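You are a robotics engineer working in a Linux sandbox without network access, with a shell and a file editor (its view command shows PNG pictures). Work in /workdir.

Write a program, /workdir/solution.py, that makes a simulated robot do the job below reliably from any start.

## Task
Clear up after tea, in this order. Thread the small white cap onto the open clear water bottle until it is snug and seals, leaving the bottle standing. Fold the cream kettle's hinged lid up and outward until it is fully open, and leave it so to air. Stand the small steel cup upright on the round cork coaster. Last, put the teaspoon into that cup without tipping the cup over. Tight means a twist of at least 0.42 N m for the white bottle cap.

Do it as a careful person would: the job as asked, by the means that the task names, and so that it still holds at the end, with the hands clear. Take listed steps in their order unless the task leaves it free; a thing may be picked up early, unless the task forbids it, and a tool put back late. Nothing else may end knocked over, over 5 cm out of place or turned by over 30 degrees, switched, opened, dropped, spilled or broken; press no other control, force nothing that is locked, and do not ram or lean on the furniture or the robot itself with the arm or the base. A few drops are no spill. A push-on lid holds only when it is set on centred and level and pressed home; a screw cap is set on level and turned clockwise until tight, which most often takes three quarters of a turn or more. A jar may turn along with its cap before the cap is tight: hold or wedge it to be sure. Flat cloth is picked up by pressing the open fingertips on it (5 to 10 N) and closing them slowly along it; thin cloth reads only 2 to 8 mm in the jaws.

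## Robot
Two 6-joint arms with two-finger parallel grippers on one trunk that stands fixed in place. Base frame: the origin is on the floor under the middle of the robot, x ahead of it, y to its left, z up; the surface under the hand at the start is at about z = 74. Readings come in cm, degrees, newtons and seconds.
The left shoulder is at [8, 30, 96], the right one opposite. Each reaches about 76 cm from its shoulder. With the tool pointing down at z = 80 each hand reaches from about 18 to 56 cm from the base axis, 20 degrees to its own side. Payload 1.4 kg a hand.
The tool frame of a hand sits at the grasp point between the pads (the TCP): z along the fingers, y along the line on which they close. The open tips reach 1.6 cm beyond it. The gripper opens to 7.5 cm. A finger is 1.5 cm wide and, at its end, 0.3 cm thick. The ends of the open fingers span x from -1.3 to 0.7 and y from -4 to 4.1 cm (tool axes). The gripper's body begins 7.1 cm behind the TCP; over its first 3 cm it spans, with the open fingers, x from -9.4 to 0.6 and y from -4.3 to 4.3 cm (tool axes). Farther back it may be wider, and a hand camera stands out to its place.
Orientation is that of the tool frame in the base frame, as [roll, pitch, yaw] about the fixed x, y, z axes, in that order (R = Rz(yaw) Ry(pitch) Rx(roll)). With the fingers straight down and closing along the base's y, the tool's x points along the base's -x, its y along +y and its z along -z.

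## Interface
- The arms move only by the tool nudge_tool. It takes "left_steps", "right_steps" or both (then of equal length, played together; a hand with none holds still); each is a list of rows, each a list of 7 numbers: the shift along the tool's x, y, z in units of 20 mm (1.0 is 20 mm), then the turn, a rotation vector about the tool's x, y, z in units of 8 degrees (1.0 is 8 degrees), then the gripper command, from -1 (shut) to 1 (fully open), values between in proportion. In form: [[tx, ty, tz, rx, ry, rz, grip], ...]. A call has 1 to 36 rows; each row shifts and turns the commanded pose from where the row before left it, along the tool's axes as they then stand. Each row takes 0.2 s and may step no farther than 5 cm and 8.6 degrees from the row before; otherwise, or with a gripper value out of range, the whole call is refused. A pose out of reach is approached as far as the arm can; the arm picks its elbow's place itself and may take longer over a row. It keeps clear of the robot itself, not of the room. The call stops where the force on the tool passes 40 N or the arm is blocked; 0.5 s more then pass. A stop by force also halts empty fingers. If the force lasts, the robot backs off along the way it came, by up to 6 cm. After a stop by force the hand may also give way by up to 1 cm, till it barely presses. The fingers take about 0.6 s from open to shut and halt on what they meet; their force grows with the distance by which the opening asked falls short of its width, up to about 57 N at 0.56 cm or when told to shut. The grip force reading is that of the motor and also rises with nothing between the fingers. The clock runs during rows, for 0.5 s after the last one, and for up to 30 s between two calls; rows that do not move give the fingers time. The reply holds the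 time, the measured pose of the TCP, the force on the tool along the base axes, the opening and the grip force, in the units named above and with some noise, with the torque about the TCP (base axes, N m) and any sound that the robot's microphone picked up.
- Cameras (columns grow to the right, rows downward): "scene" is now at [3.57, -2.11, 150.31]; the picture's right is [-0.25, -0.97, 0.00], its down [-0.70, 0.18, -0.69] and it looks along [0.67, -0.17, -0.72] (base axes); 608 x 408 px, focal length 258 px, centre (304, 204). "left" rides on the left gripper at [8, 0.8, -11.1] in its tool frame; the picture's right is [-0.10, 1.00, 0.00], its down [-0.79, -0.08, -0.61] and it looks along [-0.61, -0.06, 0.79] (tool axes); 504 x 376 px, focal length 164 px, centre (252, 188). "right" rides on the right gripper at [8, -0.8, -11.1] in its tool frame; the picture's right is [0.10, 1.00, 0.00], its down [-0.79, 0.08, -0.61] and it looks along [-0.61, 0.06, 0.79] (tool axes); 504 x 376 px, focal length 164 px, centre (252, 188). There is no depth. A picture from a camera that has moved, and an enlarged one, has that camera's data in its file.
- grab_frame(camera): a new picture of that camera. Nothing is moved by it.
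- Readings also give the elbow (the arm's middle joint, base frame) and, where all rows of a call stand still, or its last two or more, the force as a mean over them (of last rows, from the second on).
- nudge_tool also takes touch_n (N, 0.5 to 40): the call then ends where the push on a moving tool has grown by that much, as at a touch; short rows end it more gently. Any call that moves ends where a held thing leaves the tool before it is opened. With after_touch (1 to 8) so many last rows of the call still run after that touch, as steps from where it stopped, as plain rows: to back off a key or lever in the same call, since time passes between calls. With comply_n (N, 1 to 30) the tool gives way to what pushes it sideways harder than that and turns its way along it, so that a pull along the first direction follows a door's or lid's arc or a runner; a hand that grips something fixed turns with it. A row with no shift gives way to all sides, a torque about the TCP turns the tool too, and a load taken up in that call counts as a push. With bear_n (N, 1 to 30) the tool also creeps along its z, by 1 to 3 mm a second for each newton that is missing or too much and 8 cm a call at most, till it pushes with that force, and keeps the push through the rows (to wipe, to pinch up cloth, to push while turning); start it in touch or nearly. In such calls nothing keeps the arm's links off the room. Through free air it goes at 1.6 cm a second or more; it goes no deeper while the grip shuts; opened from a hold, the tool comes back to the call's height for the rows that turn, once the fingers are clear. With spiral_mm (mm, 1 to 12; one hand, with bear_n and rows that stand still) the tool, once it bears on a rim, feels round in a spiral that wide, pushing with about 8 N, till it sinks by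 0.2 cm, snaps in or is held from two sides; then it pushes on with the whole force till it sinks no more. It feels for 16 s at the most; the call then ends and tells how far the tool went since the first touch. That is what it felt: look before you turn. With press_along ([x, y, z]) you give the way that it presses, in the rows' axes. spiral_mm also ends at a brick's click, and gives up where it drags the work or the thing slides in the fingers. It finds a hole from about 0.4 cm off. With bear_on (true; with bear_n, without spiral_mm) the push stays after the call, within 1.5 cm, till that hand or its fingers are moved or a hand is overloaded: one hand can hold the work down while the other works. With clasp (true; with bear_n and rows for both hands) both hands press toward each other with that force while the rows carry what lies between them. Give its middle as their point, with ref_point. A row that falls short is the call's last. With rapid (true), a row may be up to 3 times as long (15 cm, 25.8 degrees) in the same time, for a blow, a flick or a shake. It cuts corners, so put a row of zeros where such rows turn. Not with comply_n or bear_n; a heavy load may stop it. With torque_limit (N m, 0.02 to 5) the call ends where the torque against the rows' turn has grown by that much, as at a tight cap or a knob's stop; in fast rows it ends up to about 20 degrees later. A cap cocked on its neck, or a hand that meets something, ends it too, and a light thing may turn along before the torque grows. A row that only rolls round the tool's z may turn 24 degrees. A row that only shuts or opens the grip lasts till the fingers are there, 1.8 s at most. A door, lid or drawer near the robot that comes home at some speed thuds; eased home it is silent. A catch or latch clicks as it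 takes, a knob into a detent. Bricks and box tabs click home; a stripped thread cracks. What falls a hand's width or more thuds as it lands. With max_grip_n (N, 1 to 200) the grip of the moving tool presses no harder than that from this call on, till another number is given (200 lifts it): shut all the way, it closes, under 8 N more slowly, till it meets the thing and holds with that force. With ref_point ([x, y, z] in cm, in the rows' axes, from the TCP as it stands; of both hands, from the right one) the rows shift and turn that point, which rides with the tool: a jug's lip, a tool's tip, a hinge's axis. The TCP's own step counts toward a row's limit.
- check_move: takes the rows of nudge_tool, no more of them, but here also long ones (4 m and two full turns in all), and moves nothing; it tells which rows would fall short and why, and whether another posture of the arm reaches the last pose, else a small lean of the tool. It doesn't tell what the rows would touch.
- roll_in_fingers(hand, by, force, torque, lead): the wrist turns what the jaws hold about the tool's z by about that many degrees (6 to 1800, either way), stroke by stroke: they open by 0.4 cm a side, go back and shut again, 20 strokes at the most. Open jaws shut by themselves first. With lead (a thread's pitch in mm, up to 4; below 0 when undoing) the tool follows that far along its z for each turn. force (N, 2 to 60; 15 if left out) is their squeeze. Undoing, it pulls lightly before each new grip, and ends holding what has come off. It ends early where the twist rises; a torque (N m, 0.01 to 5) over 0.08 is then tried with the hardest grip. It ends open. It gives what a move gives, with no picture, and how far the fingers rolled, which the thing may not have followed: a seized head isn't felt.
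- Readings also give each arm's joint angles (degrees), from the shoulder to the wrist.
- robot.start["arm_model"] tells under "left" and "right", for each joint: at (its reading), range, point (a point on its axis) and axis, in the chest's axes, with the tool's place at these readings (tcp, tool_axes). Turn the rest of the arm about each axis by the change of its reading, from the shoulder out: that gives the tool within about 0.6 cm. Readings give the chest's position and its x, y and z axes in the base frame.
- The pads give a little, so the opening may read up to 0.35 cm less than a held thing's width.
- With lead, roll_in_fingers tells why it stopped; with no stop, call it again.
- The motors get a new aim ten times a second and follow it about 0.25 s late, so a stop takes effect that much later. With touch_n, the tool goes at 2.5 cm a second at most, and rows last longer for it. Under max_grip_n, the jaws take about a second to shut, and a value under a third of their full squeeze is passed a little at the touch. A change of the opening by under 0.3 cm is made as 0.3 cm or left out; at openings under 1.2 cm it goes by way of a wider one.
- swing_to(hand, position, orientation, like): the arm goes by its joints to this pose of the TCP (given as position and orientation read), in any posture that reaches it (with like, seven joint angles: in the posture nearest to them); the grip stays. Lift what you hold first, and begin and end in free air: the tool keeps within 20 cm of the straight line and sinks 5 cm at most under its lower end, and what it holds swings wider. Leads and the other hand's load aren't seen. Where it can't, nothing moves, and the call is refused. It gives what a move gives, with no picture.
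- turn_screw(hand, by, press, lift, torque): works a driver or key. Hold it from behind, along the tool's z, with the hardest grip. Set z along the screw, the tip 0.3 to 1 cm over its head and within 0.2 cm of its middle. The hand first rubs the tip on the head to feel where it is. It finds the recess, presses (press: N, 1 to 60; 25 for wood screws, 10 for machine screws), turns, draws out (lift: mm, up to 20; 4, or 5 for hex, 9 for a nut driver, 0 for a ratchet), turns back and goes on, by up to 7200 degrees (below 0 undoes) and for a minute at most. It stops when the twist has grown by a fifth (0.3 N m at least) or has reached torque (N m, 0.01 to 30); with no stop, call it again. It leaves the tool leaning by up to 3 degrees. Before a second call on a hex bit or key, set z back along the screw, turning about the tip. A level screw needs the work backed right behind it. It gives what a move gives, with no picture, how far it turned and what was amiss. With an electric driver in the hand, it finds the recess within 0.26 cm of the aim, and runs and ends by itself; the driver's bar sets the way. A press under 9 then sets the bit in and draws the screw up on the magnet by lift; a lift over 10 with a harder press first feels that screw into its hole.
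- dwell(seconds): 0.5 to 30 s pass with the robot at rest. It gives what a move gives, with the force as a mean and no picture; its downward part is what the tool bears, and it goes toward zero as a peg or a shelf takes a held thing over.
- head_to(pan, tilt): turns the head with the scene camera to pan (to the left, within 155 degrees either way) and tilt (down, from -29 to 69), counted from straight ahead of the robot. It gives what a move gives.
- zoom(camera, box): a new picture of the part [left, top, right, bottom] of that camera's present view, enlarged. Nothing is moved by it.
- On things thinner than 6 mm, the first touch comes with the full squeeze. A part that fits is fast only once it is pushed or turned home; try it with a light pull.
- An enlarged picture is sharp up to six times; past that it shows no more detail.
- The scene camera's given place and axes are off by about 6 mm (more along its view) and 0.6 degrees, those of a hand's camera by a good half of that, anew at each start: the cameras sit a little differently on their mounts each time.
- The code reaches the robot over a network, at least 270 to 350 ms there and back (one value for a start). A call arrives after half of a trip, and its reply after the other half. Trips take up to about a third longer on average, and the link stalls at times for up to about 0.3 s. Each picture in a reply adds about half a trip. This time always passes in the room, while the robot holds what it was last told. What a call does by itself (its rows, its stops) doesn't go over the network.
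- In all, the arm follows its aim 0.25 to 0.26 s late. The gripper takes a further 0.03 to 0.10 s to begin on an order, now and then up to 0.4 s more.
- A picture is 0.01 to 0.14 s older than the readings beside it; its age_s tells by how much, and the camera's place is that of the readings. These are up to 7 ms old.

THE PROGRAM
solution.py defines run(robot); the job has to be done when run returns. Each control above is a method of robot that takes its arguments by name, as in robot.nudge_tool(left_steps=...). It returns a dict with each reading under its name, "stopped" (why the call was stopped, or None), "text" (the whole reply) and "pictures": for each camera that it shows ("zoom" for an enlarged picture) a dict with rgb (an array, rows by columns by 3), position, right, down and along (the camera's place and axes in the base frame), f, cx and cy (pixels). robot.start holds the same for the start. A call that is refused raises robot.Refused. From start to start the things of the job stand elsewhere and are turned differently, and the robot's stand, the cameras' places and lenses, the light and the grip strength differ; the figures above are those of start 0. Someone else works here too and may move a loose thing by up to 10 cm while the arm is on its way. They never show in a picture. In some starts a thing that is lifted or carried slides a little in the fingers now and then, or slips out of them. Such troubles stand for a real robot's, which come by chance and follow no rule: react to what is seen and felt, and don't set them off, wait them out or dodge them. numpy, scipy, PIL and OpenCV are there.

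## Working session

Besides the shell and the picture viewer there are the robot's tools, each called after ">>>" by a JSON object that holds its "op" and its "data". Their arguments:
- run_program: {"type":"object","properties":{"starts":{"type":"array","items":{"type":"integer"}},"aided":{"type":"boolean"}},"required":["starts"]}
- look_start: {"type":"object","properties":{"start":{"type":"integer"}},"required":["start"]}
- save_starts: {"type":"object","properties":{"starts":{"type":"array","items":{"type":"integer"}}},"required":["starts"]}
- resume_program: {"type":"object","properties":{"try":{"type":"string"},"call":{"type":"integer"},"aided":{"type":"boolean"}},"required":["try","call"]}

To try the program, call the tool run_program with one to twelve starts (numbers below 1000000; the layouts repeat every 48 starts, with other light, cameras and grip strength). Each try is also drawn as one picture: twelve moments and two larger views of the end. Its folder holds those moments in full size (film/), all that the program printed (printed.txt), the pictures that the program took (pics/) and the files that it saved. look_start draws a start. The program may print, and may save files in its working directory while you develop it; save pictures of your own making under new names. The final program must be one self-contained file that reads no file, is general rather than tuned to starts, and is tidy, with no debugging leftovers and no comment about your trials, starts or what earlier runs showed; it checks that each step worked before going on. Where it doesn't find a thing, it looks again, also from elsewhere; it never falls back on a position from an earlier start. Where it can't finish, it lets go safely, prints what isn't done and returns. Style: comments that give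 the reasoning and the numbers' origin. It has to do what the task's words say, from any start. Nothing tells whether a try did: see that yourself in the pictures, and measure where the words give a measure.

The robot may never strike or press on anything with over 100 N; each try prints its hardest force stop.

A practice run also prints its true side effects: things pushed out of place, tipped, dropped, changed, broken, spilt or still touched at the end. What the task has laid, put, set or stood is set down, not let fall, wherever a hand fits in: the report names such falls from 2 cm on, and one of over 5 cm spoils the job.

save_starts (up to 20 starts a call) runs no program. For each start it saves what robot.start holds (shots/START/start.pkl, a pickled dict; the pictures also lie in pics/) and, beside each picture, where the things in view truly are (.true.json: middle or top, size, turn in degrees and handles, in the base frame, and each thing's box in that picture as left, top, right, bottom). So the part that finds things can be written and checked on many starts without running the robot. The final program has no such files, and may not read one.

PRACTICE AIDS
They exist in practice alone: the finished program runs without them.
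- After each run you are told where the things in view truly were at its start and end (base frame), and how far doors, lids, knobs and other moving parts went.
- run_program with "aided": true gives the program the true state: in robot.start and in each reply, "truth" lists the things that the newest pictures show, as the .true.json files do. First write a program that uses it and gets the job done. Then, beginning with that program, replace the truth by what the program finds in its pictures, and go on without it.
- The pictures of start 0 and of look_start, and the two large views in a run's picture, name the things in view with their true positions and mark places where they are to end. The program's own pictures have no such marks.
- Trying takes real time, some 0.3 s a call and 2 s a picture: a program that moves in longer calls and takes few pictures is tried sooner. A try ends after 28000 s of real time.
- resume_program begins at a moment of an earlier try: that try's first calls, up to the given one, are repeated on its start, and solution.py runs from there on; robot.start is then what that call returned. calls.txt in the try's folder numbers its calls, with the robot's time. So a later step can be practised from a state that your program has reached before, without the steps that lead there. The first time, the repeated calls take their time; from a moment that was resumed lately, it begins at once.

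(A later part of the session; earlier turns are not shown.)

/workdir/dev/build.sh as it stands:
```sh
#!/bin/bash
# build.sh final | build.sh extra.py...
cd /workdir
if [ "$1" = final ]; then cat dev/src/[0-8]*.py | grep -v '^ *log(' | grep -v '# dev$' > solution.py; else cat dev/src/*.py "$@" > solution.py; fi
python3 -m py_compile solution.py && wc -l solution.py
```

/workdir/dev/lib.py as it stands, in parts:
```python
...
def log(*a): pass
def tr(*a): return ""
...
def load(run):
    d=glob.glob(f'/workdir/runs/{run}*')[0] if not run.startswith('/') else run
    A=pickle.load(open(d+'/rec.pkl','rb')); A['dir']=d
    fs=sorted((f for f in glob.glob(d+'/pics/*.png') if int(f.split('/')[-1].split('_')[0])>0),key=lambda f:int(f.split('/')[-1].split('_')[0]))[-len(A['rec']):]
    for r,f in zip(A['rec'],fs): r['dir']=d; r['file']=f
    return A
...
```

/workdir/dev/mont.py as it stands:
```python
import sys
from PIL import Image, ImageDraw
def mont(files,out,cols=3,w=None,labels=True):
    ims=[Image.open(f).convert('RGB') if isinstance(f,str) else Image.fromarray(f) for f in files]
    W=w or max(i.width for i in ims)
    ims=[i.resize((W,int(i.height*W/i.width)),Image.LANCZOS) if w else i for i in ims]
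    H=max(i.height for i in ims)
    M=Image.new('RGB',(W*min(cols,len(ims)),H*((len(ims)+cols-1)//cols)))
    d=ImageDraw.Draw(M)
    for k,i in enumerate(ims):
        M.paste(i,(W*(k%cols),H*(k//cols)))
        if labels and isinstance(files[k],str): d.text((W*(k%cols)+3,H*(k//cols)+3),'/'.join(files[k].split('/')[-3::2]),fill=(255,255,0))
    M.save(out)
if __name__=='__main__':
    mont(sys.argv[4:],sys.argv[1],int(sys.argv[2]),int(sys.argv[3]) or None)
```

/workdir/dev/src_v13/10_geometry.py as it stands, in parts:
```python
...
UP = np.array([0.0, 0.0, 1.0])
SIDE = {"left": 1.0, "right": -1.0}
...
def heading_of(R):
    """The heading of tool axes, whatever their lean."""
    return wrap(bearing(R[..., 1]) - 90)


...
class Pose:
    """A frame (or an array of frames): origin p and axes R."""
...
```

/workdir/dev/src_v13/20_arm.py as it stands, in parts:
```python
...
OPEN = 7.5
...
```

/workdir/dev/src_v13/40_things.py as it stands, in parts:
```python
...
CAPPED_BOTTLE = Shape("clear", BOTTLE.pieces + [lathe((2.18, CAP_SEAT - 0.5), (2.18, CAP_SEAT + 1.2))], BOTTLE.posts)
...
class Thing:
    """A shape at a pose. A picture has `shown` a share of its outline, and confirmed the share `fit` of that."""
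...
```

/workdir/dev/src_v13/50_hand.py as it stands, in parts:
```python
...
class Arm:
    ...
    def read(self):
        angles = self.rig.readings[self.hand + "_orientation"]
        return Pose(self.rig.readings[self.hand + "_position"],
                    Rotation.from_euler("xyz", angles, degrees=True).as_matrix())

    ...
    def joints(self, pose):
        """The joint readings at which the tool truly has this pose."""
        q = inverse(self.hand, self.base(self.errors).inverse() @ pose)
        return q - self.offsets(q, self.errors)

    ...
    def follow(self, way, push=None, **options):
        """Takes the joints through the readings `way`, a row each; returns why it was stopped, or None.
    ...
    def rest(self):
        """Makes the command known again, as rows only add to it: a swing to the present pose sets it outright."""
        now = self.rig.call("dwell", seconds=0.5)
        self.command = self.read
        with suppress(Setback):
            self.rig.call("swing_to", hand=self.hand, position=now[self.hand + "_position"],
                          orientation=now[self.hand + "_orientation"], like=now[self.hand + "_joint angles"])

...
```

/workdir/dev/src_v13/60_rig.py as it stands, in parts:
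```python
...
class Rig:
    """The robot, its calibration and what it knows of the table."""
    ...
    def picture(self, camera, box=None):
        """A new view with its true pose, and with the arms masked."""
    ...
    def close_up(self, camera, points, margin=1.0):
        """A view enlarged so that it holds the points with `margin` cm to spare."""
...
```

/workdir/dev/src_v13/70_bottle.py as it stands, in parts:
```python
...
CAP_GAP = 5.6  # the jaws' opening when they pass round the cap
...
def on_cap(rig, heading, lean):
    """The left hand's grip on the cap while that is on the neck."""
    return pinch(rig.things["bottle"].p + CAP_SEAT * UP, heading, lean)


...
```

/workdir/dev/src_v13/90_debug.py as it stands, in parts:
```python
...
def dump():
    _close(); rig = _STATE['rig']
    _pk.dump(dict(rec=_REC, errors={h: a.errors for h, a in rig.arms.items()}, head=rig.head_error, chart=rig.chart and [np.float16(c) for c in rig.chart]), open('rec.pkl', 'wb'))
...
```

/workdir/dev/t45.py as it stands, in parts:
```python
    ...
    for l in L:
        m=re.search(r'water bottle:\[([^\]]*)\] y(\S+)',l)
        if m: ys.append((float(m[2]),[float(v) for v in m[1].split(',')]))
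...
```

```bash
cd /workdir && sed -n '/^seat/,$p' runs/058_start36/log.txt | sed 's/water bottle:/B/; s/white bottle cap:/C/' | awk '/^  #/{printf "%s", substr($0,1,100); next} /peek/{print " ||", substr($0,9,190); next} {print}' | tr -s ' ' | cut -c1-270 | head -70; grep "^hold\|^hand sees\|^held\|in hand" runs/058_start36/log.txt
```

```text
seat 60 [-0.21 0.21 -0.83]
 #96 137.1 l n=1 [60.22 12.37 92.91] F [2.2, -0.5, 0.8] T [0.09, 0.08, 0.07] g 4.21 41.6 #97 138.3 l n=1 [60.25 12.31 92.91] F [3.0, -0.8, 0.7] T [0.08, 0.02, -0.01] g 5.59 0.1 #98 139.5 l n=2 [60.49 11.96 93.14] F [-10.6, 5.1, -3.0] T [-0.02, -0.03, -0.06] g 5.59 0.1 |
 #99 141.0 l n=1 [60.47 12.02 92.66] F [1.4, 0.0, 1.0] T [0.02, 0.03, -0.01] g 5.59 0.1 || B[61.5, 13.0, 83.0] y178.0 t1 C[61.6, 13.1, 91.8] y-99.0 t1 L [ 0.23 -39.98 -0.08] 25.23 R [60.47 11.75 87.28] 61.62 [-0.3, -0.8, 1.5] [-0.06, -0.01, 0.03]
 #100 142.9 l n=1 [60.47 12.03 92.59] F [-8.4, 4.0, -0.5] T [-0.09, -0.1, -0.04] g 4.21 41.2 {'max_ || B[61.5, 12.9, 83.0] y177.0 t1 C[61.6, 13.0, 91.8] y-99.0 t1 L [ -0.13 -39.78 0.05] 25.35 R [60.5 11.72 87.28] 61.62 [0.0, 0.2, 1.1] [-0.04, -0.01, 0.04]
 #101 145.0 l n=4 [60.5 12.31 92.52] F [6.0, -3.1, 3.9] T [0.01, 0.04, 0.13] g 4.19 40.9 || B[61.5, 12.9, 83.0] y177.0 t1 C[61.6, 13.0, 91.8] y-108.0 t1 L [ -0.27 -39.75 0.1 ] 16.64 R [60.5 11.71 87.27] 61.62 [0.3, -0.5, 1.2] [-0.16, 0.04, -0.05]
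 #102 146.9 l n=3 [60.47 12.47 92.53] F [10.4, -4.4, 4.6] T [0.1, 0.11, 0.1] g 4.21 41.0 || B[61.5, 12.9, 83.0] y177.0 t0 C[61.6, 13.0, 91.8] y-116.0 t1 L [ -0.12 -40.01 0.04] 8.51 R [60.5 11.71 87.27] 61.62 [0.3, 0.7, 1.6] [-0.03, 0.04, -0.03]
 #103 148.8 l n=3 [60.48 12.55 92.5 ] F [5.7, -2.5, 2.8] T [0.04, 0.0, 0.13] g 4.21 41.1 || B[61.6, 12.9, 83.0] y177.0 t1 C[61.6, 13.0, 91.8] y-124.0 t1 L [ -0.33 -39.84 0.12] 0.46 R [60.51 11.7 87.28] 61.62 [-0.3, 0.2, 2.7] [-0.15, 0.04, -0.03]
 #104 150.7 l n=3 [60.5 12.64 92.49] F [7.0, -2.7, 2.9] T [0.07, 0.1, 0.08] g 4.21 40.8 || B[61.6, 12.9, 83.0] y177.0 t1 C[61.6, 13.0, 91.8] y-132.0 t0 L [ -0.27 -39.94 0.1 ] -7.7 R [60.52 11.7 87.27] 61.52 [-0.7, -0.4, 1.8] [-0.16, 0.01, -0.11]
 #105 152.6 l n=3 [60.51 12.78 92.49] F [6.4, -3.1, 4.0] T [0.07, 0.05, 0.12] g 4.19 41.2 || B[61.6, 12.9, 83.0] y177.0 t0 C[61.6, 13.0, 91.8] y-141.0 t0 L [ -0.22 -40.01 0.08] -16.19 R [60.51 11.71 87.27] 61.52 [-0.2, -0.8, 1.2] [-0.18, 0.07, -0.08]
 #106 154.5 l n=3 [60.53 12.9 92.4 ] F [-6.3, 1.3, 0.5] T [-0.05, -0.08, 0.13] g 4.21 41.1 || B[61.5, 12.9, 83.0] y177.0 t0 C[61.6, 13.0, 91.8] y-149.0 t0 L [ -0.12 -39.89 0.04] -24.16 R [60.5 11.71 87.27] 61.62 [-0.4, -0.3, 1.6] [-0.1, -0.03, -0.05]
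 #107 156.6 l n=3 [60.58 12.94 92.4 ] F [0.8, -0.4, 1.2] T [0.0, -0.05, 0.03] g 4.21 41.2 || B[61.5, 13.0, 83.0] y177.0 t1 C[61.6, 13.0, 91.7] y-157.0 t1 L [ -0.08 -39.84 0.03] -32.28 R [60.51 11.72 87.27] 61.52 [0.3, -0.9, 1.3] [-0.01, 0.02, -0.02]
 #108 158.6 l n=3 [60.65 13.12 92.37] F [-7.5, 0.4, 0.0] T [0.05, -0.04, 0.1] g 4.19 40.8 || B[61.5, 13.0, 83.0] y177.0 t1 C[61.6, 13.0, 91.7] y-165.0 t1 L [ -0.08 -39.98 0.03] -40.85 R [60.51 11.73 87.27] 61.52 [-0.4, 0.4, 1.0] [-0.15, 0.0, -0.11]
 #109 160.5 l n=3 [60.74 13.19 92.36] F [-8.5, 0.0, 0.6] T [-0.02, -0.09, 0.12] g 4.19 41.4 || B[61.5, 13.0, 83.0] y177.0 t1 C[61.6, 13.0, 91.7] y-173.0 t1 L [ 0.07 -39.88 -0.02] -49.03 R [60.51 11.73 87.27] 61.42 [-0.1, -0.9, 1.6] [-0.18, 0.01, -0.12]
 #110 162.3 l n=3 [60.87 13.22 92.36] F [-12.4, 0.8, -0.2] T [-0.17, -0.23, 0.1] g 4.19 41.1 || B[61.6, 13.0, 83.0] y177.0 t1 C[61.7, 13.0, 91.7] y178.0 t1 L [ 0.17 -39.65 -0.06] -57.24 R [60.52 11.72 87.28] 61.31 [0.0, -0.8, 0.9] [-0.08, 0.11, -0.04]
 #111 163.9 l n=1 [60.88 13.28 92.34] F [-10.4, 1.0, -0.4] T [-0.01, -0.12, 0.09] g 4.19 40.7 || B[61.6, 13.0, 83.0] y177.0 t1 C[61.7, 13.0, 91.7] y176.0 t1 L [ -0.12 -39.83 0.05] -59.97 R [60.52 11.73 87.28] 61.31 [-0.9, -0.5, 1.3] [-0.06, -0.04, -0.07]
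stroke -1.0 84.97 0.09 [ 0.09 0.1 -0.29] 4.19 B[61.6, 13.0, 83.0] y177.0 t1 C[61.7, 13.0, 91.7] y176.0 t1
 #112 165.3 l n=1 [60.92 13.25 92.42] F [-13.9, 2.1, 1.0] T [0.03, -0.3, 0.09] g 4.19 40.8 || B[61.6, 13.0, 83.0] y177.0 t1 C[61.7, 13.0, 91.7] y175.0 t1 L [ -0.06 -39.83 0.02] -59.93 R [60.52 11.73 87.28] 61.31 [0.0, 0.8, 0.7] [-0.15, 0.16, 0.05]
 #113 167.5 l n=1 [60.94 13.2 92.52] F [4.3, -1.2, 1.3] T [-0.01, 0.05, 0.0] g 5.59 0.2 || B[61.6, 13.0, 83.0] y177.0 t1 C[61.7, 13.0, 91.7] y175.0 t1 L [ -0.12 -39.93 0.04] -60.06 R [60.53 11.73 87.28] 61.31 [-0.6, 0.3, 1.4] [-0.11, 0.08, -0.02]
 #114 171.8 l n=15 [60.43 12.02 92.49] F [-8.4, 4.5, -3.0] T [-0.06, -0.01, -0.09] g 5.59 0.1 || B[61.5, 12.8, 83.0] y178.0 t2 C[61.7, 12.9, 91.8] y176.0 t2 L [ 0.09 -39.66 -0.03] 24.97 R [60.55 11.61 87.31] 61.71 [-0.7, 0.0, 1.6] [0.04, 0.11, 0.09]
 #115 173.3 l n=1 [60.58 11.89 92.74] F [12.2, -4.6, 1.4] T [0.04, 0.07, 0.03] g 5.59 0.1 || B[61.5, 12.8, 83.0] y178.0 t2 C[61.7, 12.9, 91.8] y176.0 t2 L [ 0.29 -40.38 -0.11] 25.15 R [60.55 11.62 87.31] 61.71 [-0.8, -1.7, 2.3] [-0.11, 0.13, 0.01]
 #116 174.8 l n=1 [60.23 12.24 92.55] F [-6.5, 3.3, -2.7] T [0.0, -0.06, 0.04] g 5.59 0.0 || B[61.5, 12.8, 83.0] y178.0 t2 C[61.7, 12.9, 91.8] y176.0 t2 L [ -0.56 -39.57 0.2 ] 25.14 R [60.55 11.62 87.31] 61.71 [-0.5, -0.5, 0.8] [-0.11, 0.09, 0.09]
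 #117 176.3 l n=1 [60.37 11.96 92.98] F [-6.7, 5.1, -1.9] T [0.01, -0.01, 0.03] g 5.59 0.0 || B[61.5, 12.8, 83.0] y178.0 t2 C[61.7, 12.9, 91.8] y176.0 t2 L [ 0.16 -39.98 -0.06] 25.09 R [60.55 11.62 87.31] 61.71 [-0.1, -0.5, 0.8] [-0.03, 0.07, 0.07]
 #118 177.8 l n=1 [60.31 11.98 92.21] F [-11.9, 6.1, -3.2] T [-0.07, -0.04, -0.05] g 5.59 0.1 || B[61.5, 12.8, 83.0] y178.0 t2 C[61.7, 12.9, 91.8] y176.0 t2 L [ -0.42 -39.76 0.15] 24.91 R [60.55 11.63 87.31] 61.71 [0.0, -1.5, 0.5] [-0.07, 0.05, 0.04]
 #119 179.3 l n=1 [60.53 12.07 93.26] F [-0.1, 0.4, 0.3] T [0.01, -0.01, -0.04] g 5.59 0.1 || B[61.5, 12.8, 83.0] y178.0 t2 C[61.7, 12.9, 91.8] y176.0 t2 L [ 0.37 -40.27 -0.14] 25.19 R [60.54 11.63 87.31] 61.71 [-0.2, -2.3, 1.4] [-0.05, 0.07, 0.06]
 #120 180.8 l n=1 [60.36 12. 91.94] F [-9.1, 4.4, -1.5] T [-0.03, -0.09, 0.06] g 5.59 0.1 || B[61.5, 12.8, 83.0] y178.0 t2 C[61.7, 12.9, 91.8] y176.0 t2 L [ -0.56 -39.66 0.2 ] 24.84 R [60.54 11.64 87.31] 61.71 [0.3, -1.6, 1.0] [0.0, 0.03, 0.11]
 #122 184.4 l n=1 [60.32 11.95 91.91] F [-5.9, 2.0, 0.6] T [-0.04, 0.03, 0.01] g 4.16 40.5 {'max_gr || B[61.5, 12.8, 83.0] y178.0 t1 C[61.7, 12.9, 91.8] y176.0 t1 L [ -0.49 -39.56 0.18] 24.88 R [60.52 11.66 87.3 ] 61.71 [-0.9, -1.9, 2.0] [-0.05, 0.0, 0.0]
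 #123 186.5 l n=4 [60.24 12.24 91.9 ] F [10.8, -3.9, 4.6] T [-0.21, 0.13, 0.24] g 4.16 39.6 || B[61.5, 12.9, 83.0] y177.0 t2 C[61.7, 13.2, 91.8] y168.0 t2 L [ 0.17 -39.17 -0.06] 16.88 R [60.51 11.78 87.31] 61.31 [-0.8, -0.5, -0.1] [0.35, -0.17, -0.08]
 #124 188.4 l n=3 [60.29 12.27 91.88] F [6.7, -2.9, 4.0] T [-0.09, 0.12, 0.1] g 4.16 40.3 || B[61.5, 12.9, 83.0] y177.0 t2 C[61.7, 13.0, 91.7] y161.0 t2 L [ -0.1 -39.19 0.04] 9.86 R [60.54 11.73 87.3 ] 61.31 [-0.8, -0.5, 1.4] [-0.04, 0.04, -0.11]
 #125 190.4 l n=3 [60.32 12.48 91.89] F [11.1, -3.7, 3.7] T [-0.09, 0.09, 0.15] g 4.16 40.2 || B[61.5, 12.9, 83.0] y177.0 t2 C[61.7, 13.0, 91.7] y153.0 t2 L [ 0.12 -39.19 -0.04] 1.42 R [60.53 11.7 87.32] 61.31 [-0.3, -1.1, 0.8] [0.09, 0.04, -0.07]
 #126 192.3 l n=3 [60.29 12.47 91.87] F [9.3, -2.9, 3.0] T [-0.07, 0.13, 0.12] g 4.16 40.6 || B[61.5, 12.9, 83.0] y177.0 t2 C[61.7, 13.0, 91.7] y146.0 t2 L [ -0.01 -39.2 0.01] -6.11 R [60.53 11.69 87.31] 61.31 [-0.9, -2.6, 1.6] [-0.07, 0.01, -0.09]
 #127 194.2 l n=3 [60.35 12.81 91.84] F [5.3, -3.0, 2.3] T [-0.04, 0.18, 0.59] g 4.16 40.4 || B[61.5, 12.9, 83.0] y177.0 t2 C[61.7, 13.1, 91.7] y140.0 t2 L [ 0.54 -39.11 -0.19] -11.99 R [60.54 11.74 87.32] 61.11 [-2.3, -1.1, 2.0] [-0.14, -0.01, -0.47]
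 #128 195.9 l n=2 [60.24 12.81 91.8 ] F [-3.3, 0.6, -0.4] T [-0.29, -0.21, 0.13] g 4.16 40.1 || B[61.5, 13.0, 83.0] y177.0 t2 C[61.7, 13.2, 91.7] y135.0 t2 L [ 0.38 -39.19 -0.14] -17.0 R [60.53 11.79 87.33] 61.31 [-1.4, -1.4, 1.0] [0.06, -0.06, -0.16]
 #129 197.8 l n=3 [60.21 12.96 91.71] F [-6.5, 1.9, 0.8] T [-0.24, -0.06, 0.12] g 4.16 39.6 || B[61.4, 13.1, 83.0] y177.0 t1 C[61.6, 13.1, 91.7] y127.0 t1 L [ 0.26 -38.77 -0.09] -25.09 R [60.43 11.82 87.3 ] 61.5 [-0.9, -0.9, 1.5] [-0.01, 0.11, -0.14]
 #130 199.7 l n=3 [60.25 13.13 91.7 ] F [-7.4, 0.3, 0.3] T [-0.15, -0.13, 0.08] g 4.16 40.0 || B[61.3, 13.1, 83.0] y177.0 t1 C[61.5, 13.1, 91.7] y119.0 t1 L [ 0.46 -38.83 -0.16] -33.34 R [60.4 11.84 87.3 ] 61.7 [-1.6, -2.2, 0.9] [0.01, 0.04, -0.11]
 #131 201.6 l n=3 [60.28 13.15 91.69] F [-6.5, 0.9, -0.2] T [-0.29, -0.01, 0.06] g 4.16 40.2 || B[61.3, 13.1, 83.0] y178.0 t1 C[61.5, 13.1, 91.7] y111.0 t1 L [ 0.77 -38.96 -0.27] -41.54 R [60.39 11.84 87.29] 61.7 [-1.6, -1.4, 1.7] [0.08, 0.01, -0.17]
 #132 203.5 l n=3 [60.43 13.35 91.67] F [-12.3, 2.0, 1.4] T [-0.15, -0.11, 0.15] g 4.16 39.7 || B[61.3, 13.1, 83.0] y178.0 t1 C[61.5, 13.1, 91.7] y101.0 t1 L [ 1.11 -38.98 -0.39] -50.66 R [60.39 11.83 87.29] 61.7 [-2.3, -0.3, 0.9] [0.12, 0.06, -0.11]
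 #133 205.4 l n=3 [60.46 13.33 91.66] F [-9.0, 1.1, -0.6] T [-0.29, 0.05, 0.1] g 4.16 39.5 || B[61.3, 13.1, 83.0] y178.0 t1 C[61.5, 13.1, 91.6] y95.0 t1 L [ 1.31 -39.02 -0.46] -57.78 R [60.37 11.82 87.3 ] 61.8 [-1.7, -1.2, 2.3] [0.03, -0.01, -0.18]
 #134 206.9 l n=1 [60.49 13.31 91.67] F [-11.0, 1.1, -0.1] T [-0.33, 0.02, 0.13] g 4.16 40.6 || B[61.3, 13.1, 83.0] y178.0 t1 C[61.5, 13.1, 91.6] y93.0 t1 L [ 1.37 -38.95 -0.48] -59.2 R [60.36 11.82 87.3 ] 61.8 [-2.6, -1.0, 1.9] [0.0, 0.01, -0.11]
stroke -1.0 84.2 0.13 [-0.29 0.14 -0.95] 4.16 B[61.3, 13.1, 83.0] y178.0 t1 C[61.5, 13.1, 91.6] y93.0 t1
 #135 208.5 l n=1 [60.5 13.3 91.71] F [-8.2, 0.7, -0.6] T [-0.13, -0.05, 0.0] g 4.16 40.6 || B[61.3, 13.1, 83.0] y178.0 t1 C[61.5, 13.1, 91.6] y94.0 t1 L [ 1.52 -39.04 -0.54] -59.23 R [60.36 11.82 87.3 ] 61.9 [-2.4, -1.8, 1.3] [-0.06, 0.12, -0.01]
 #136 210.2 l n=1 [60.45 13.35 91.65] F [-5.9, 0.8, -0.1] T [-0.1, -0.02, 0.01] g 5.57 0.0 || B[61.3, 13.1, 83.0] y178.0 t1 C[61.5, 13.1, 91.6] y94.0 t1 L [ 1.52 -38.85 -0.54] -59.33 R [60.36 11.82 87.3 ] 61.9 [-0.6, -1.4, 0.8] [-0.09, 0.08, -0.04]
 #137 214.5 l n=15 [60.28 11.81 92.48] F [-5.9, 3.0, -1.3] T [-0.09, -0.07, -0.07] g 5.57 0.0 || B[61.2, 12.5, 83.2] y178.0 t6 C[61.8, 13.2, 91.8] y91.0 t6 L [ -0.2 -40.06 0.07] 24.61 R [60.43 11.57 87.44] 62.39 [-1.0, -2.0, 1.8] [-0.06, 0.13, 0.08]
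 #138 216.0 l n=1 [60.42 11.93 92.72] F [-9.6, 4.4, -2.8] T [0.02, -0.08, 0.0] g 5.57 0.1 || B[61.2, 12.5, 83.2] y178.0 t6 C[61.8, 13.2, 91.8] y91.0 t6 L [ 0.3 -39.98 -0.11] 25.17 R [60.43 11.58 87.45] 62.39 [-1.7, -1.5, 0.5] [-0.11, 0.08, 0.07]
 #139 217.9 l n=1 [60.35 12.17 92.65] F [-8.4, 3.4, -0.1] T [0.04, -0.1, 0.0] g 4.21 41.3 {'max_gri || B[61.3, 12.5, 83.2] y178.0 t5 C[61.8, 13.1, 91.8] y91.0 t5 L [ -0.21 -39.68 0.07] 25.42 R [60.48 11.56 87.44] 62.19 [-0.2, -1.5, 1.6] [-0.05, 0.16, 0.11]
 #140 220.0 l n=4 [60.33 12.31 92.57] F [-1.6, 1.3, 3.0] T [-0.14, 0.04, 0.14] g 4.21 40.6 || B[61.3, 12.5, 83.2] y178.0 t5 C[61.9, 13.1, 91.8] y83.0 t5 L [ 0.24 -39.85 -0.09] 16.59 R [60.51 11.56 87.44] 61.99 [-0.8, -3.3, 1.8] [0.18, 0.12, 0.08]
 #141 221.9 l n=3 [60.41 12.3 92.58] F [4.1, -2.1, 3.3] T [-0.21, -0.05, 0.15] g 4.21 40.9 || B[61.4, 12.5, 83.2] y177.0 t6 C[62.0, 13.1, 91.8] y75.0 t6 L [ 0.36 -39.85 -0.13] 9.16 R [60.58 11.52 87.44] 61.59 [-0.4, -2.4, 1.4] [0.21, 0.19, -0.01]
 #142 223.9 l n=3 [60.48 12.45 92.57] F [0.6, -1.1, 1.9] T [-0.2, -0.03, 0.13] g 4.21 40.9 || B[61.4, 12.5, 83.2] y177.0 t6 C[62.1, 13.0, 91.7] y68.0 t6 L [ 0.76 -39.89 -0.28] 1.63 R [60.63 11.49 87.44] 61.28 [-0.4, -3.2, 1.8] [0.22, 0.21, 0.02]
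 #143 225.8 l n=3 [60.5 12.48 92.56] F [5.2, -2.1, 3.0] T [-0.32, -0.07, 0.17] g 4.21 40.7 || B[61.4, 12.5, 83.2] y177.0 t6 C[62.1, 13.0, 91.7] y60.0 t6 L [ 1.07 -39.99 -0.39] -6.08 R [60.65 11.47 87.45] 61.18 [-0.9, -1.5, 2.1] [0.2, 0.22, -0.04]
 #144 227.7 l n=3 [60.57 12.64 92.53] F [0.1, -0.9, 2.0] T [-0.4, -0.03, 0.16] g 4.21 40.3 || B[61.5, 12.5, 83.2] y177.0 t6 C[62.2, 12.9, 91.7] y52.0 t6 L [ 1.34 -40.07 -0.49] -13.54 R [60.67 11.45 87.45] 61.08 [-1.5, -2.2, 2.3] [0.15, 0.32, -0.06]
 #145 229.7 l n=3 [60.57 12.73 92.43] F [-9.9, 3.0, 0.3] T [-0.45, -0.17, 0.17] g 4.21 40.5 || B[61.5, 12.5, 83.2] y177.0 t5 C[62.1, 12.9, 91.7] y44.0 t5 L [ 1.22 -40.01 -0.44] -21.42 R [60.65 11.47 87.44] 61.18 [-1.9, -2.3, 2.1] [0.27, 0.19, -0.02]
 #146 231.7 l n=3 [60.62 12.9 92.5 ] F [6.0, -2.1, 4.4] T [-0.2, -0.06, 0.11] g 4.23 41.5 || B[61.5, 12.6, 83.1] y177.0 t4 C[62.1, 12.9, 91.7] y36.0 t4 L [ 0.89 -40.04 -0.32] -29.11 R [60.64 11.48 87.42] 61.28 [-1.9, -1.9, 1.4] [0.32, 0.2, -0.05]
 #147 233.6 l n=3 [60.62 13. 92.4 ] F [-7.5, 1.7, 0.4] T [-0.31, -0.15, 0.12] g 4.23 41.3 || B[61.5, 12.6, 83.1] y177.0 t4 C[62.0, 12.9, 91.7] y28.0 t4 L [ 0.8 -40.14 -0.29] -37.51 R [60.62 11.5 87.41] 61.28 [-1.1, -2.5, 1.2] [0.23, 0.15, -0.07]
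 #148 235.6 l n=3 [60.71 13.16 92.38] F [-12.0, 1.6, 0.2] T [-0.3, -0.15, 0.15] g 4.23 41.2 || B[61.5, 12.6, 83.1] y177.0 t4 C[62.0, 12.9, 91.6] y19.0 t4 L [ 0.81 -40.01 -0.3 ] -45.55 R [60.61 11.51 87.4 ] 61.39 [-1.1, -2.4, 1.9] [0.15, 0.21, -0.01]
 #149 237.6 l n=3 [60.73 13.36 92.4 ] F [-2.9, -0.3, 1.2] T [-0.29, -0.1, 0.17] g 4.23 42.0 || B[61.5, 12.7, 83.1] y177.0 t3 C[61.9, 12.9, 91.6] y11.0 t3 L [ 0.5 -40.05 -0.18] -53.25 R [60.57 11.56 87.38] 61.39 [-1.2, -1.6, 1.2] [0.21, 0.04, -0.12]
 #150 239.5 l n=3 [60.83 13.34 92.39] F [-9.3, 0.8, 0.7] T [-0.17, -0.14, 0.09] g 4.23 41.4 || B[61.5, 12.7, 83.1] y177.0 t3 C[61.9, 12.9, 91.6] y5.0 t3 L [ 0.34 -39.79 -0.12] -59.32 R [60.56 11.57 87.37] 61.49 [-1.2, -2.0, 1.2] [0.05, 0.13, -0.05]
stroke -1.0 84.32 0.09 [ 0.05 0.17 -0.24] 4.23 B[61.5, 12.7, 83.1] y177.0 t3 C[61.9, 12.9, 91.6] y5.0 t3
 #151 241.1 l n=1 [60.88 13.36 92.51] F [11.6, -1.4, 5.2] T [0.06, 0.04, 0.0] g 4.23 41.7 || B[61.5, 12.7, 83.1] y177.0 t3 C[61.9, 12.9, 91.6] y5.0 t3 L [ 0.28 -39.9 -0.1 ] -59.25 R [60.57 11.57 87.37] 61.49 [-0.9, -2.8, 0.4] [0.2, -0.03, 0.02]
 #152 243.7 l n=1 [60.86 13.4 92.53] F [0.3, 0.5, 0.0] T [0.0, -0.01, 0.0] g 5.63 0.1 || B[61.5, 12.7, 83.1] y177.0 t3 C[61.8, 13.0, 91.6] y5.0 t3 L [ 0.36 -40. -0.13] -59.31 R [60.56 11.59 87.37] 61.49 [-1.0, -1.3, 0.9] [-0.04, 0.12, -0.07]
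hold 62.0 91.0 12.7 1.28 -0.08 cap [-70.  40.  25. -60.]
hand sees bottle [-0.32  0.5   0.74] [-0.2  -0.01  0.  ] 0.81 0.81 water bottle:[61.5, 13.0, 82.9] y178.0 t0
held bottle [61.27 12.43 74.  ] [61.26 12.36 91.9 ] 0.98 0.64 water bottle:[61.5, 13.0, 83.0] y178.0 t0
in hand cap 4.19 [np.float64(0.88), np.float64(0.88)] 0.67 [ 0.1   0.03  0.01  0.    0.   -0.  ] [60.5  20.69 76.54] white bottle cap:[60.8, 21.1, 77.3] y-180.0 t1
in hand cap 4.19 [np.float64(0.86), np.float64(0.29)] 0.69 [ 0.11 -0.   -0.16  0.    0.   -0.  ] [61.04 12.43 93.89] white bottle cap:[61.2, 13.2, 94.3] y-85.0 t1
```

```bash
cd /workdir && grep -n "210\.\|214\.\|211\." runs/058_start36/calls.txt; python3 - <<'EOF'
exec(open('/workdir/dev/lib.py').read())
A=load('058'); E={h:np.round(e,3).tolist() for h,e in A['errors'].items()}; print(A['errors'],A['head'])
open('/workdir/dev/x52.py','w').write('''
E=%r
def setup(robot):
    st=dict(robot.start); st['pictures']={h:robot.grab_frame(camera=h)['pictures'][h] for h in SIDE}
    class R:
        start=st; Refused=robot.Refused
        def __getattr__(self,n): return getattr(robot,n)
    rig=Rig(R())
    for h,a in rig.arms.items(): a.errors=np.array(E[h])
    rig.head_error=np.array(%r); rig.picture('scene')
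    rig.things['bottle']=Thing(CAPPED_BOTTLE,Pose([61.26,12.36,74],np.eye(3)),1,1)
    return rig
def peek(rig,cam='left'):
    rig.picture(cam)
    L, R = rig.arms['left'].pose, rig.arms['right'].pose
    log('   peek', tr('water bottle', 'white bottle cap'), 'L', L.p-on_cap(rig,heading_of(L.R),40).p, heading_of(L.R), 'R', R.p, heading_of(R.R), rig.readings['right_force'], rig.readings['right_ft_torque'])
def run(robot):
    rig=setup(robot); arm=rig.arms['left']; arm.grip=2*CAP_GAP/OPEN-1; arm.rest(); peek(rig)
    for h in range(-54,26,6):
        arm.follow([arm.joints(on_cap(rig,h,40))]); peek(rig)
        if h in (-30,6,24): rig.close_up('scene',rig.things['bottle'].p+19*UP+[[-8,-8,0],[3,5,0]])
    dump()
'''%(E,np.round(A['head'],3).tolist()))
EOF
dev/build.sh dev/x52.py; grep -h "^stroke" runs/05[1-4]*/log.txt | sed 's/.*\[//; s/\].*//' | awk '{print $3}' | sort -n | awk '{a[NR]=$1} END{print NR, a[1],a[2],a[3],a[int(NR*.05)],a[int(NR/2)],a[int(NR*.95)],a[NR]}'; grep -c "'like'" runs/05[1-6]*/log.txt | sed 's/runs.//; s/.log.txt//' | tr '\n' ' '
```

```text
173:173 210.2 s nudge_tool
174:174 210.5 s grab_frame
175:175 214.5 s nudge_tool
176:176 214.8 s grab_frame
{'left': array([-0.41,  0.43, -0.33,  2.69, -1.19, -1.02,  0.59, -0.36, -0.06,  0.11, -0.11,  0.26,  0.47,  0.24, -0.53, -0.13, -0.24, -0.08]), 'right': array([ 0.05, -0.18,  1.17,  2.26,  1.16, -1.26,  0.3 , -0.49, -0.01, -0.23, -0.61,  0.4 , -0.53,  0.18, -0.13, -0.15,  0.27, -0.06])} [-0.44  0.45 -0.31 -0.43 -0.32  0.19]
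1892 solution.py
129 -0.64 -0.54 -0.52 -0.48 -0.16 0.07 0.33
051_start145:2 051_start149:0 051_start153:0 051_start157:3 051_start162:1 051_start173:0 052_start147:0 052_start156:1 052_start165:8 052_start168:2 052_start175:0 052_start210:1 053_start165:0 053_start198:0 053_start210:0 053_start212:0 053_start213:1 053_start223:0 054_start192:0 054_start199:1 054_start211:0 054_start213:0 054_start216:0 054_start220:0 056_start36:2 056_start40:0 
```

```bash
cd /workdir && cat dev/x52.py && cat dev/src/70_bottle.py
```

```text
E={'left': [-0.411, 0.427, -0.329, 2.692, -1.187, -1.023, 0.591, -0.361, -0.061, 0.108, -0.109, 0.263, 0.475, 0.244, -0.527, -0.131, -0.238, -0.075], 'right': [0.045, -0.177, 1.173, 2.264, 1.164, -1.259, 0.303, -0.488, -0.006, -0.229, -0.606, 0.404, -0.527, 0.178, -0.134, -0.15, 0.274, -0.06]}
def setup(robot):
    st=dict(robot.start); st['pictures']={h:robot.grab_frame(camera=h)['pictures'][h] for h in SIDE}
    class R:
        start=st; Refused=robot.Refused
        def __getattr__(self,n): return getattr(robot,n)
    rig=Rig(R())
    for h,a in rig.arms.items(): a.errors=np.array(E[h])
    rig.head_error=np.array([-0.435, 0.447, -0.315, -0.43, -0.317, 0.188]); rig.picture('scene')
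    rig.things['bottle']=Thing(CAPPED_BOTTLE,Pose([61.26,12.36,74],np.eye(3)),1,1)
    return rig
def peek(rig,cam='left'):
    rig.picture(cam)
    L, R = rig.arms['left'].pose, rig.arms['right'].pose
    log('   peek', tr('water bottle', 'white bottle cap'), 'L', L.p-on_cap(rig,heading_of(L.R),40).p, heading_of(L.R), 'R', R.p, heading_of(R.R), rig.readings['right_force'], rig.readings['right_ft_torque'])
def run(robot):
    rig=setup(robot); arm=rig.arms['left']; arm.grip=2*CAP_GAP/OPEN-1; arm.rest(); peek(rig)
    for h in range(-54,26,6):
        arm.follow([arm.joints(on_cap(rig,h,40))]); peek(rig)
        if h in (-30,6,24): rig.close_up('scene',rig.things['bottle'].p+19*UP+[[-8,-8,0],[3,5,0]])
    dump()


# ---------------------------------------------------------------------------- step 1: the cap

CAP_LEANS = np.arange(0, 56, 5.0)
CAP_WIDTHS = (4.0, 4.5)  # the opening reads 4.2 on the cap, and less on the bare neck
CAP_GAP = 5.6  # the jaws' opening when they pass round the cap
NECK_SEARCH = [np.zeros(3), *0.45 * level([180, 0, 60, 240, 120, 300]), *0.8 * level([150, 330, 210, 30, 90, 270])]
CAP_TWIST = 0.72  # N m: the 0.42 that are asked, up to 0.15 of joint friction in the reading, and as much to spare


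def on_cap(rig, heading, lean):
    """The left hand's grip on the cap while that is on the neck."""
    return pinch(rig.things["bottle"].p + CAP_SEAT * UP, heading, lean)


def plan_sweeps(rig, holder):
    """For each of CAP_LEANS, the first and last heading of the left hand's widest sweep round the neck."""
    headings = np.arange(120, -150, -5.0)
    lean, heading = grid(CAP_LEANS, headings)
    poses = on_cap(rig, heading, lean)
    margins = [rig.arms["left"].margin(poses.shifted(up * UP), gap=CAP_GAP, but=["bottle", "cap"], other_arm=holder)
               for up in (-0.3, 3.2)]
    sweeps = np.zeros((len(CAP_LEANS), 2))
    for k, free in enumerate((np.minimum(*margins) > 0.5).reshape(len(CAP_LEANS), -1)):
        runs = np.flatnonzero(np.diff(np.r_[0, free, 0])).reshape(-1, 2)
        if len(runs):
            first, end = runs[np.diff(runs).argmax()]
            spare = max(0, end - first - 25) // 2  # 120 degrees are enough
            sweeps[k] = headings[first + spare], headings[end - 1 - spare]
    return sweeps


def plan_cap(rig, holder):
    """The cost of the best way to take the cap and turn it, and that way: heading, lean, first and last heading.

    The hand keeps its lean from the table to the neck, which keeps the cap level. A sweep has to
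    exceed the 20 degrees or so by which the arm winds up against a tight cap.
    """
    heading, lean = grid(range(-120, 121, 10), CAP_LEANS)
    first, last = np.resize(plan_sweeps(rig, holder), (len(lean), 2)).T
    margin = 2.0 * (first - last >= 35)
    cost = 0.015 * lean + 100 / np.maximum(first - last, 1) + 0.002 * np.abs(heading)
    if rig.cap == "off":
        arm, grips = rig.arms["left"], pinch(rig.things["cap"].p + 0.2 * UP, heading, lean)
        cost += 0.4 * arm.stretch(grips)
        for above in (grips, grips.shifted(6 * UP)):
            margin = np.minimum(margin, arm.margin(above, gap=6.5, but=["cap"], touch=["table"], other_arm=holder))
    cost = np.where(margin > 0.3, cost - margin, np.inf)
    return cost.min(), np.column_stack([heading, lean, first, last])[cost.argmin()]


def plan_hold(rig):
    """The right hand's grip on the bottle that leaves the left one the most room, and the left one's way.

    The hand lies nearly level: steeper, its body would meet the bottle. Its camera then hangs
    below it, which keeps the grip high, just under the bottle's shoulder.
    """
    arm = rig.arms["right"]
    heading, lean, spare = grid(range(-10, 130, 8), (79, 85, 91), (1.0, 1.8))
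    height = 10.7 * np.sin(np.radians(lean)) - 11.9 * np.cos(np.radians(lean)) + spare
    grips = placing([-0.3, 0, 0.7], rig.things["bottle"].p + height[:, None] * UP, aim(heading, lean))
    margin = np.minimum.reduce([arm.margin(grips.shifted(-back * level(heading)), gap=OPEN, but=but)
                                for back, but in ((0, ["bottle"]), (3.5, ["bottle"]), (7, []))])
    cost, cap_ways = np.full(len(margin), np.inf), {}
    for k in np.flatnonzero(margin > 0.3):
        cost[k], cap_ways[k] = plan_cap(rig, arm.balls(arm.joints(grips[k]), gap=6.7))
    k = best_of(np.minimum(margin, 1.2), cost, "hold the bottle and cap it")
    log("hold", heading[k], lean[k], height[k].round(1), margin[k].round(2), cost[k].round(2), "cap", cap_ways[k])
    return grips[k], cap_ways[k]


def hold_bottle(rig, grip):
    """Takes the bottle by its body where it stands, so that it can't turn with the cap.

    The open jaws pass it with 3 mm a side. The calibration is less sure than that for a level hand,
    so the last word on the grip is with the hand's own camera.
    """
    arm, ahead = rig.arms["right"], level(heading_of(grip.R))
    arm.jaws(OPEN)
    arm.travel(grip.shifted(-7 * ahead))
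    grip = grip.shifted(look_again(rig, "bottle", ["scene"]).p)
    arm.reach(grip.shifted(-4 * ahead))
    rig.picture("right")
    axes = np.array([ahead, np.cross(UP, ahead), UP])
    ways = np.block([[axes * [[1], [1], [0.7]], 0 * axes], [0 * axes[:2], 1.5 * axes[:2]]])
    seen = max((rig.look("bottle", "right", ways=ways, reach=reach, any_edge=True) for reach in (0.4, 0.8)),
               key=lambda thing: thing.fit)
    log("hand sees bottle", axes @ (seen.pose.at(11 * UP) - rig.things["bottle"].pose.at(11 * UP)), turn_of(seen.pose.R @ rig.things["bottle"].pose.R.T), seen.fit, seen.shown, tr("water bottle"))
    if not seen.is_there and np.linalg.norm(look_again(rig, "bottle", ["scene"]).p) > 0.3:
        raise Setback("the bottle isn't before the fingers")
    if seen.fit > 0.35:  # before a bright wall, one side of the clear bottle may not show
        grip = seen.pose @ rig.things["bottle"].pose.inverse() @ grip
        arm.reach(grip.shifted(-4 * ahead))
    arm.engaged = True
    arm.reach(grip, step=0.6, within=0.35)  # finer corrections would only roll the bottle along a finger
    arm.jaws(0, squeeze=HARDEST)  # the bottle is stiff, and under 35 N it would roll out at the cap's twist
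    if arm.gap < 6.2:
        raise Setback("the bottle isn't between the fingers")
    # The grip shifts and tilts the bottle a little; it is the neck's place that counts from here on.
    now = rig.look("bottle", ways=np.diag([0.5, 0.5, 0, 1.0, 1.0, 0]))
    log("held bottle", rig.things["bottle"].p, now.pose.at([0, 0, BOTTLE_HEIGHT]), now.fit, now.shown, tr("water bottle"))
    if now.is_there and now.fit > 0.8:
        rig.things["bottle"].pose = Pose([*now.pose.at([0, 0, BOTTLE_HEIGHT])[:2], TABLE], np.eye(3))


def feel_onto_neck(arm, mouth, heading):
    """Sets the cap on the neck's mouth and circles it there under 3 N. True if it drops over the neck.

    Twisting it to and fro keeps it from sticking. That has to end soon after the drop, as a twist
    back past the thread's start takes the bottle along.
    """
    def over(height, angle=0.0):
        aside = 0.3 * ramp(angle, 0, 90) * level(angle)
        return arm.load.upright(mouth + aside + height * UP, heading + 12 * (level(1.5 * angle)[0] - 1))

    def has_dropped():
        return arm.pose.at(arm.load.held.p)[2] < mouth[2] - 0.5

    arm.reach(over(0.5), within=0.15)
    arm.slide(over(-0.2), step=0.3)
    for end in range(60, 481, 60):
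        arm.follow([arm.joints(over(-0.2, angle)) for angle in range(end - 45, end + 1, 15)], push=[0, 0, -3, 0, 0, 0])
        log("  ring", end, arm.pose.at(arm.load.held.p) - mouth)
        if has_dropped():
            break
    arm.slide(arm.load.upright(mouth - 1.3 * UP, heading_of(arm.pose.R)), step=0.3)
    log("seat", end, arm.pose.at(arm.load.held.p) - mouth)
    if has_dropped():
        return True
    arm.slide(over(1.3), step=0.6)
    return False


def set_cap_on(rig, heading, lean, first):
    """Brings the cap onto the neck. It has about 1 mm of play, less than the sight's error, so it has to be felt on.

    In circles wider than a few millimetres it only sticks to the rim; so it is lifted and tried a little aside.
    """
    arm, mouth = rig.arms["left"], rig.things["bottle"].p + BOTTLE_HEIGHT * UP
    take(rig, arm, "cap", pinch(rig.things["cap"].p + 0.2 * UP, heading, lean), 6.5, CAP_WIDTHS, squeeze=45)
    arm.travel(arm.load.upright(mouth + 2 * UP, first))
    see_load(rig, arm)
    if not any(feel_onto_neck(arm, mouth + offset, first) for offset in NECK_SEARCH):
        raise Setback("the cap doesn't go over the neck")
    arm.load, rig.cap, rig.cap_turn = None, "on", 0.0
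    rig.things["bottle"].shape = CAPPED_BOTTLE
    arm.let_go(CAP_GAP)


def stroke(rig, lean, start, end):
    """Takes the cap at the heading `start` and turns it toward `end`. Returns the turn, and whether it got tight.

    The twist rises by up to 0.1 N m a degree once the cap is home, and from about 1.1 N m the cap would roll
    out of the fingers. So it is read after each piece of the stroke, and the pieces shrink as it nears its mark.
    """
    arm = rig.arms["left"]

    def sweep(start, end, step):
        return arm.joints(on_cap(rig, np.linspace(start, end, int(abs(end - start) / step) + 2), lean))[1:]

    arm.glide(sweep(heading_of(arm.pose.R), start, 6))
    arm.reach(on_cap(rig, start, lean))
    arm.jaws(0, squeeze=45)
    if arm.gap < CAP_WIDTHS[0]:
        rig.cap = "off"
        raise Setback("the cap isn't on the neck")
    way, heading, twist = np.sign(end - start), start, 0.0
    push = [0, 0, -3, 0, 0, 0] if way < 0 else None  # 3 N help the thread to take
    while (end - heading) * way > 1 and twist < CAP_TWIST + 0.15 * (way > 0):
        piece = way * min(max((CAP_TWIST + 0.2 - twist) / 0.1, 2), abs(end - heading))
        if arm.follow(sweep(heading, heading + piece, 3), push=push):
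            raise Setback("the left hand lost its hold on the cap")
        heading, twist = heading + piece, -way * arm.torque[2]
    turn = abs(wrap(heading_of(arm.pose.R) - start))
    log("stroke", way, turn, twist, arm.pose.p - on_cap(rig, heading_of(arm.pose.R), lean).p, arm.gap, tr("water bottle", "white bottle cap"))
    arm.let_go(CAP_GAP)
    return turn, twist >= CAP_TWIST


def tighten(rig, lean, first, last):
    """Turns the cap clockwise till it is tight. One high twist may be a snag, so the next grip has to meet it, too."""
    was_tight = False
    while rig.cap_turn < 900:
        # A high twist pulls the right hand round toward the sweep's start, so the next grip keeps away from there.
        turn, is_tight = stroke(rig, lean, min(first, last + 60) if was_tight else first, last)
        if is_tight and was_tight and turn < 35:
            return
        rig.cap_turn, was_tight = rig.cap_turn + turn, is_tight
    rig.cap_turn = 0.0
    raise Setback("the cap turns without getting tight")


def cap_bottle(rig):
    """The right hand holds the bottle; the left one sets the cap on and screws it tight."""
    arm = rig.arms["left"]
    rig.locate("bottle")
    if rig.cap == "off":
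        try:
            rig.locate("cap")
        except Setback:
            rig.cap = "on"  # having slipped, it may lie on the neck; the fingers will tell
            raise
    grip, (heading, lean, first, last) = plan_hold(rig)
    hold_bottle(rig, grip)
    if rig.cap == "off":
        set_cap_on(rig, heading, lean, first)
    else:
        arm.jaws(CAP_GAP)
        arm.travel(on_cap(rig, first, lean).shifted(3.2 * UP))
        arm.engaged = True
    # The thread is some 450 degrees long. A cap that jams much sooner may sit cocked, and is started anew.
    tighten(rig, lean, first, last)
    if rig.cap_turn < 400:
        for _ in range(int(rig.cap_turn / (first - last)) + 2):
            stroke(rig, lean, last, first)
        rig.cap_turn = 0.0
        tighten(rig, lean, first, last)
    rig.cap = "tight"
    arm.withdraw()


def is_capped(rig):
    """The cap was felt to be tight, and the bottle is seen standing."""
    return rig.cap == "tight" and rig.locate("bottle").is_there
```

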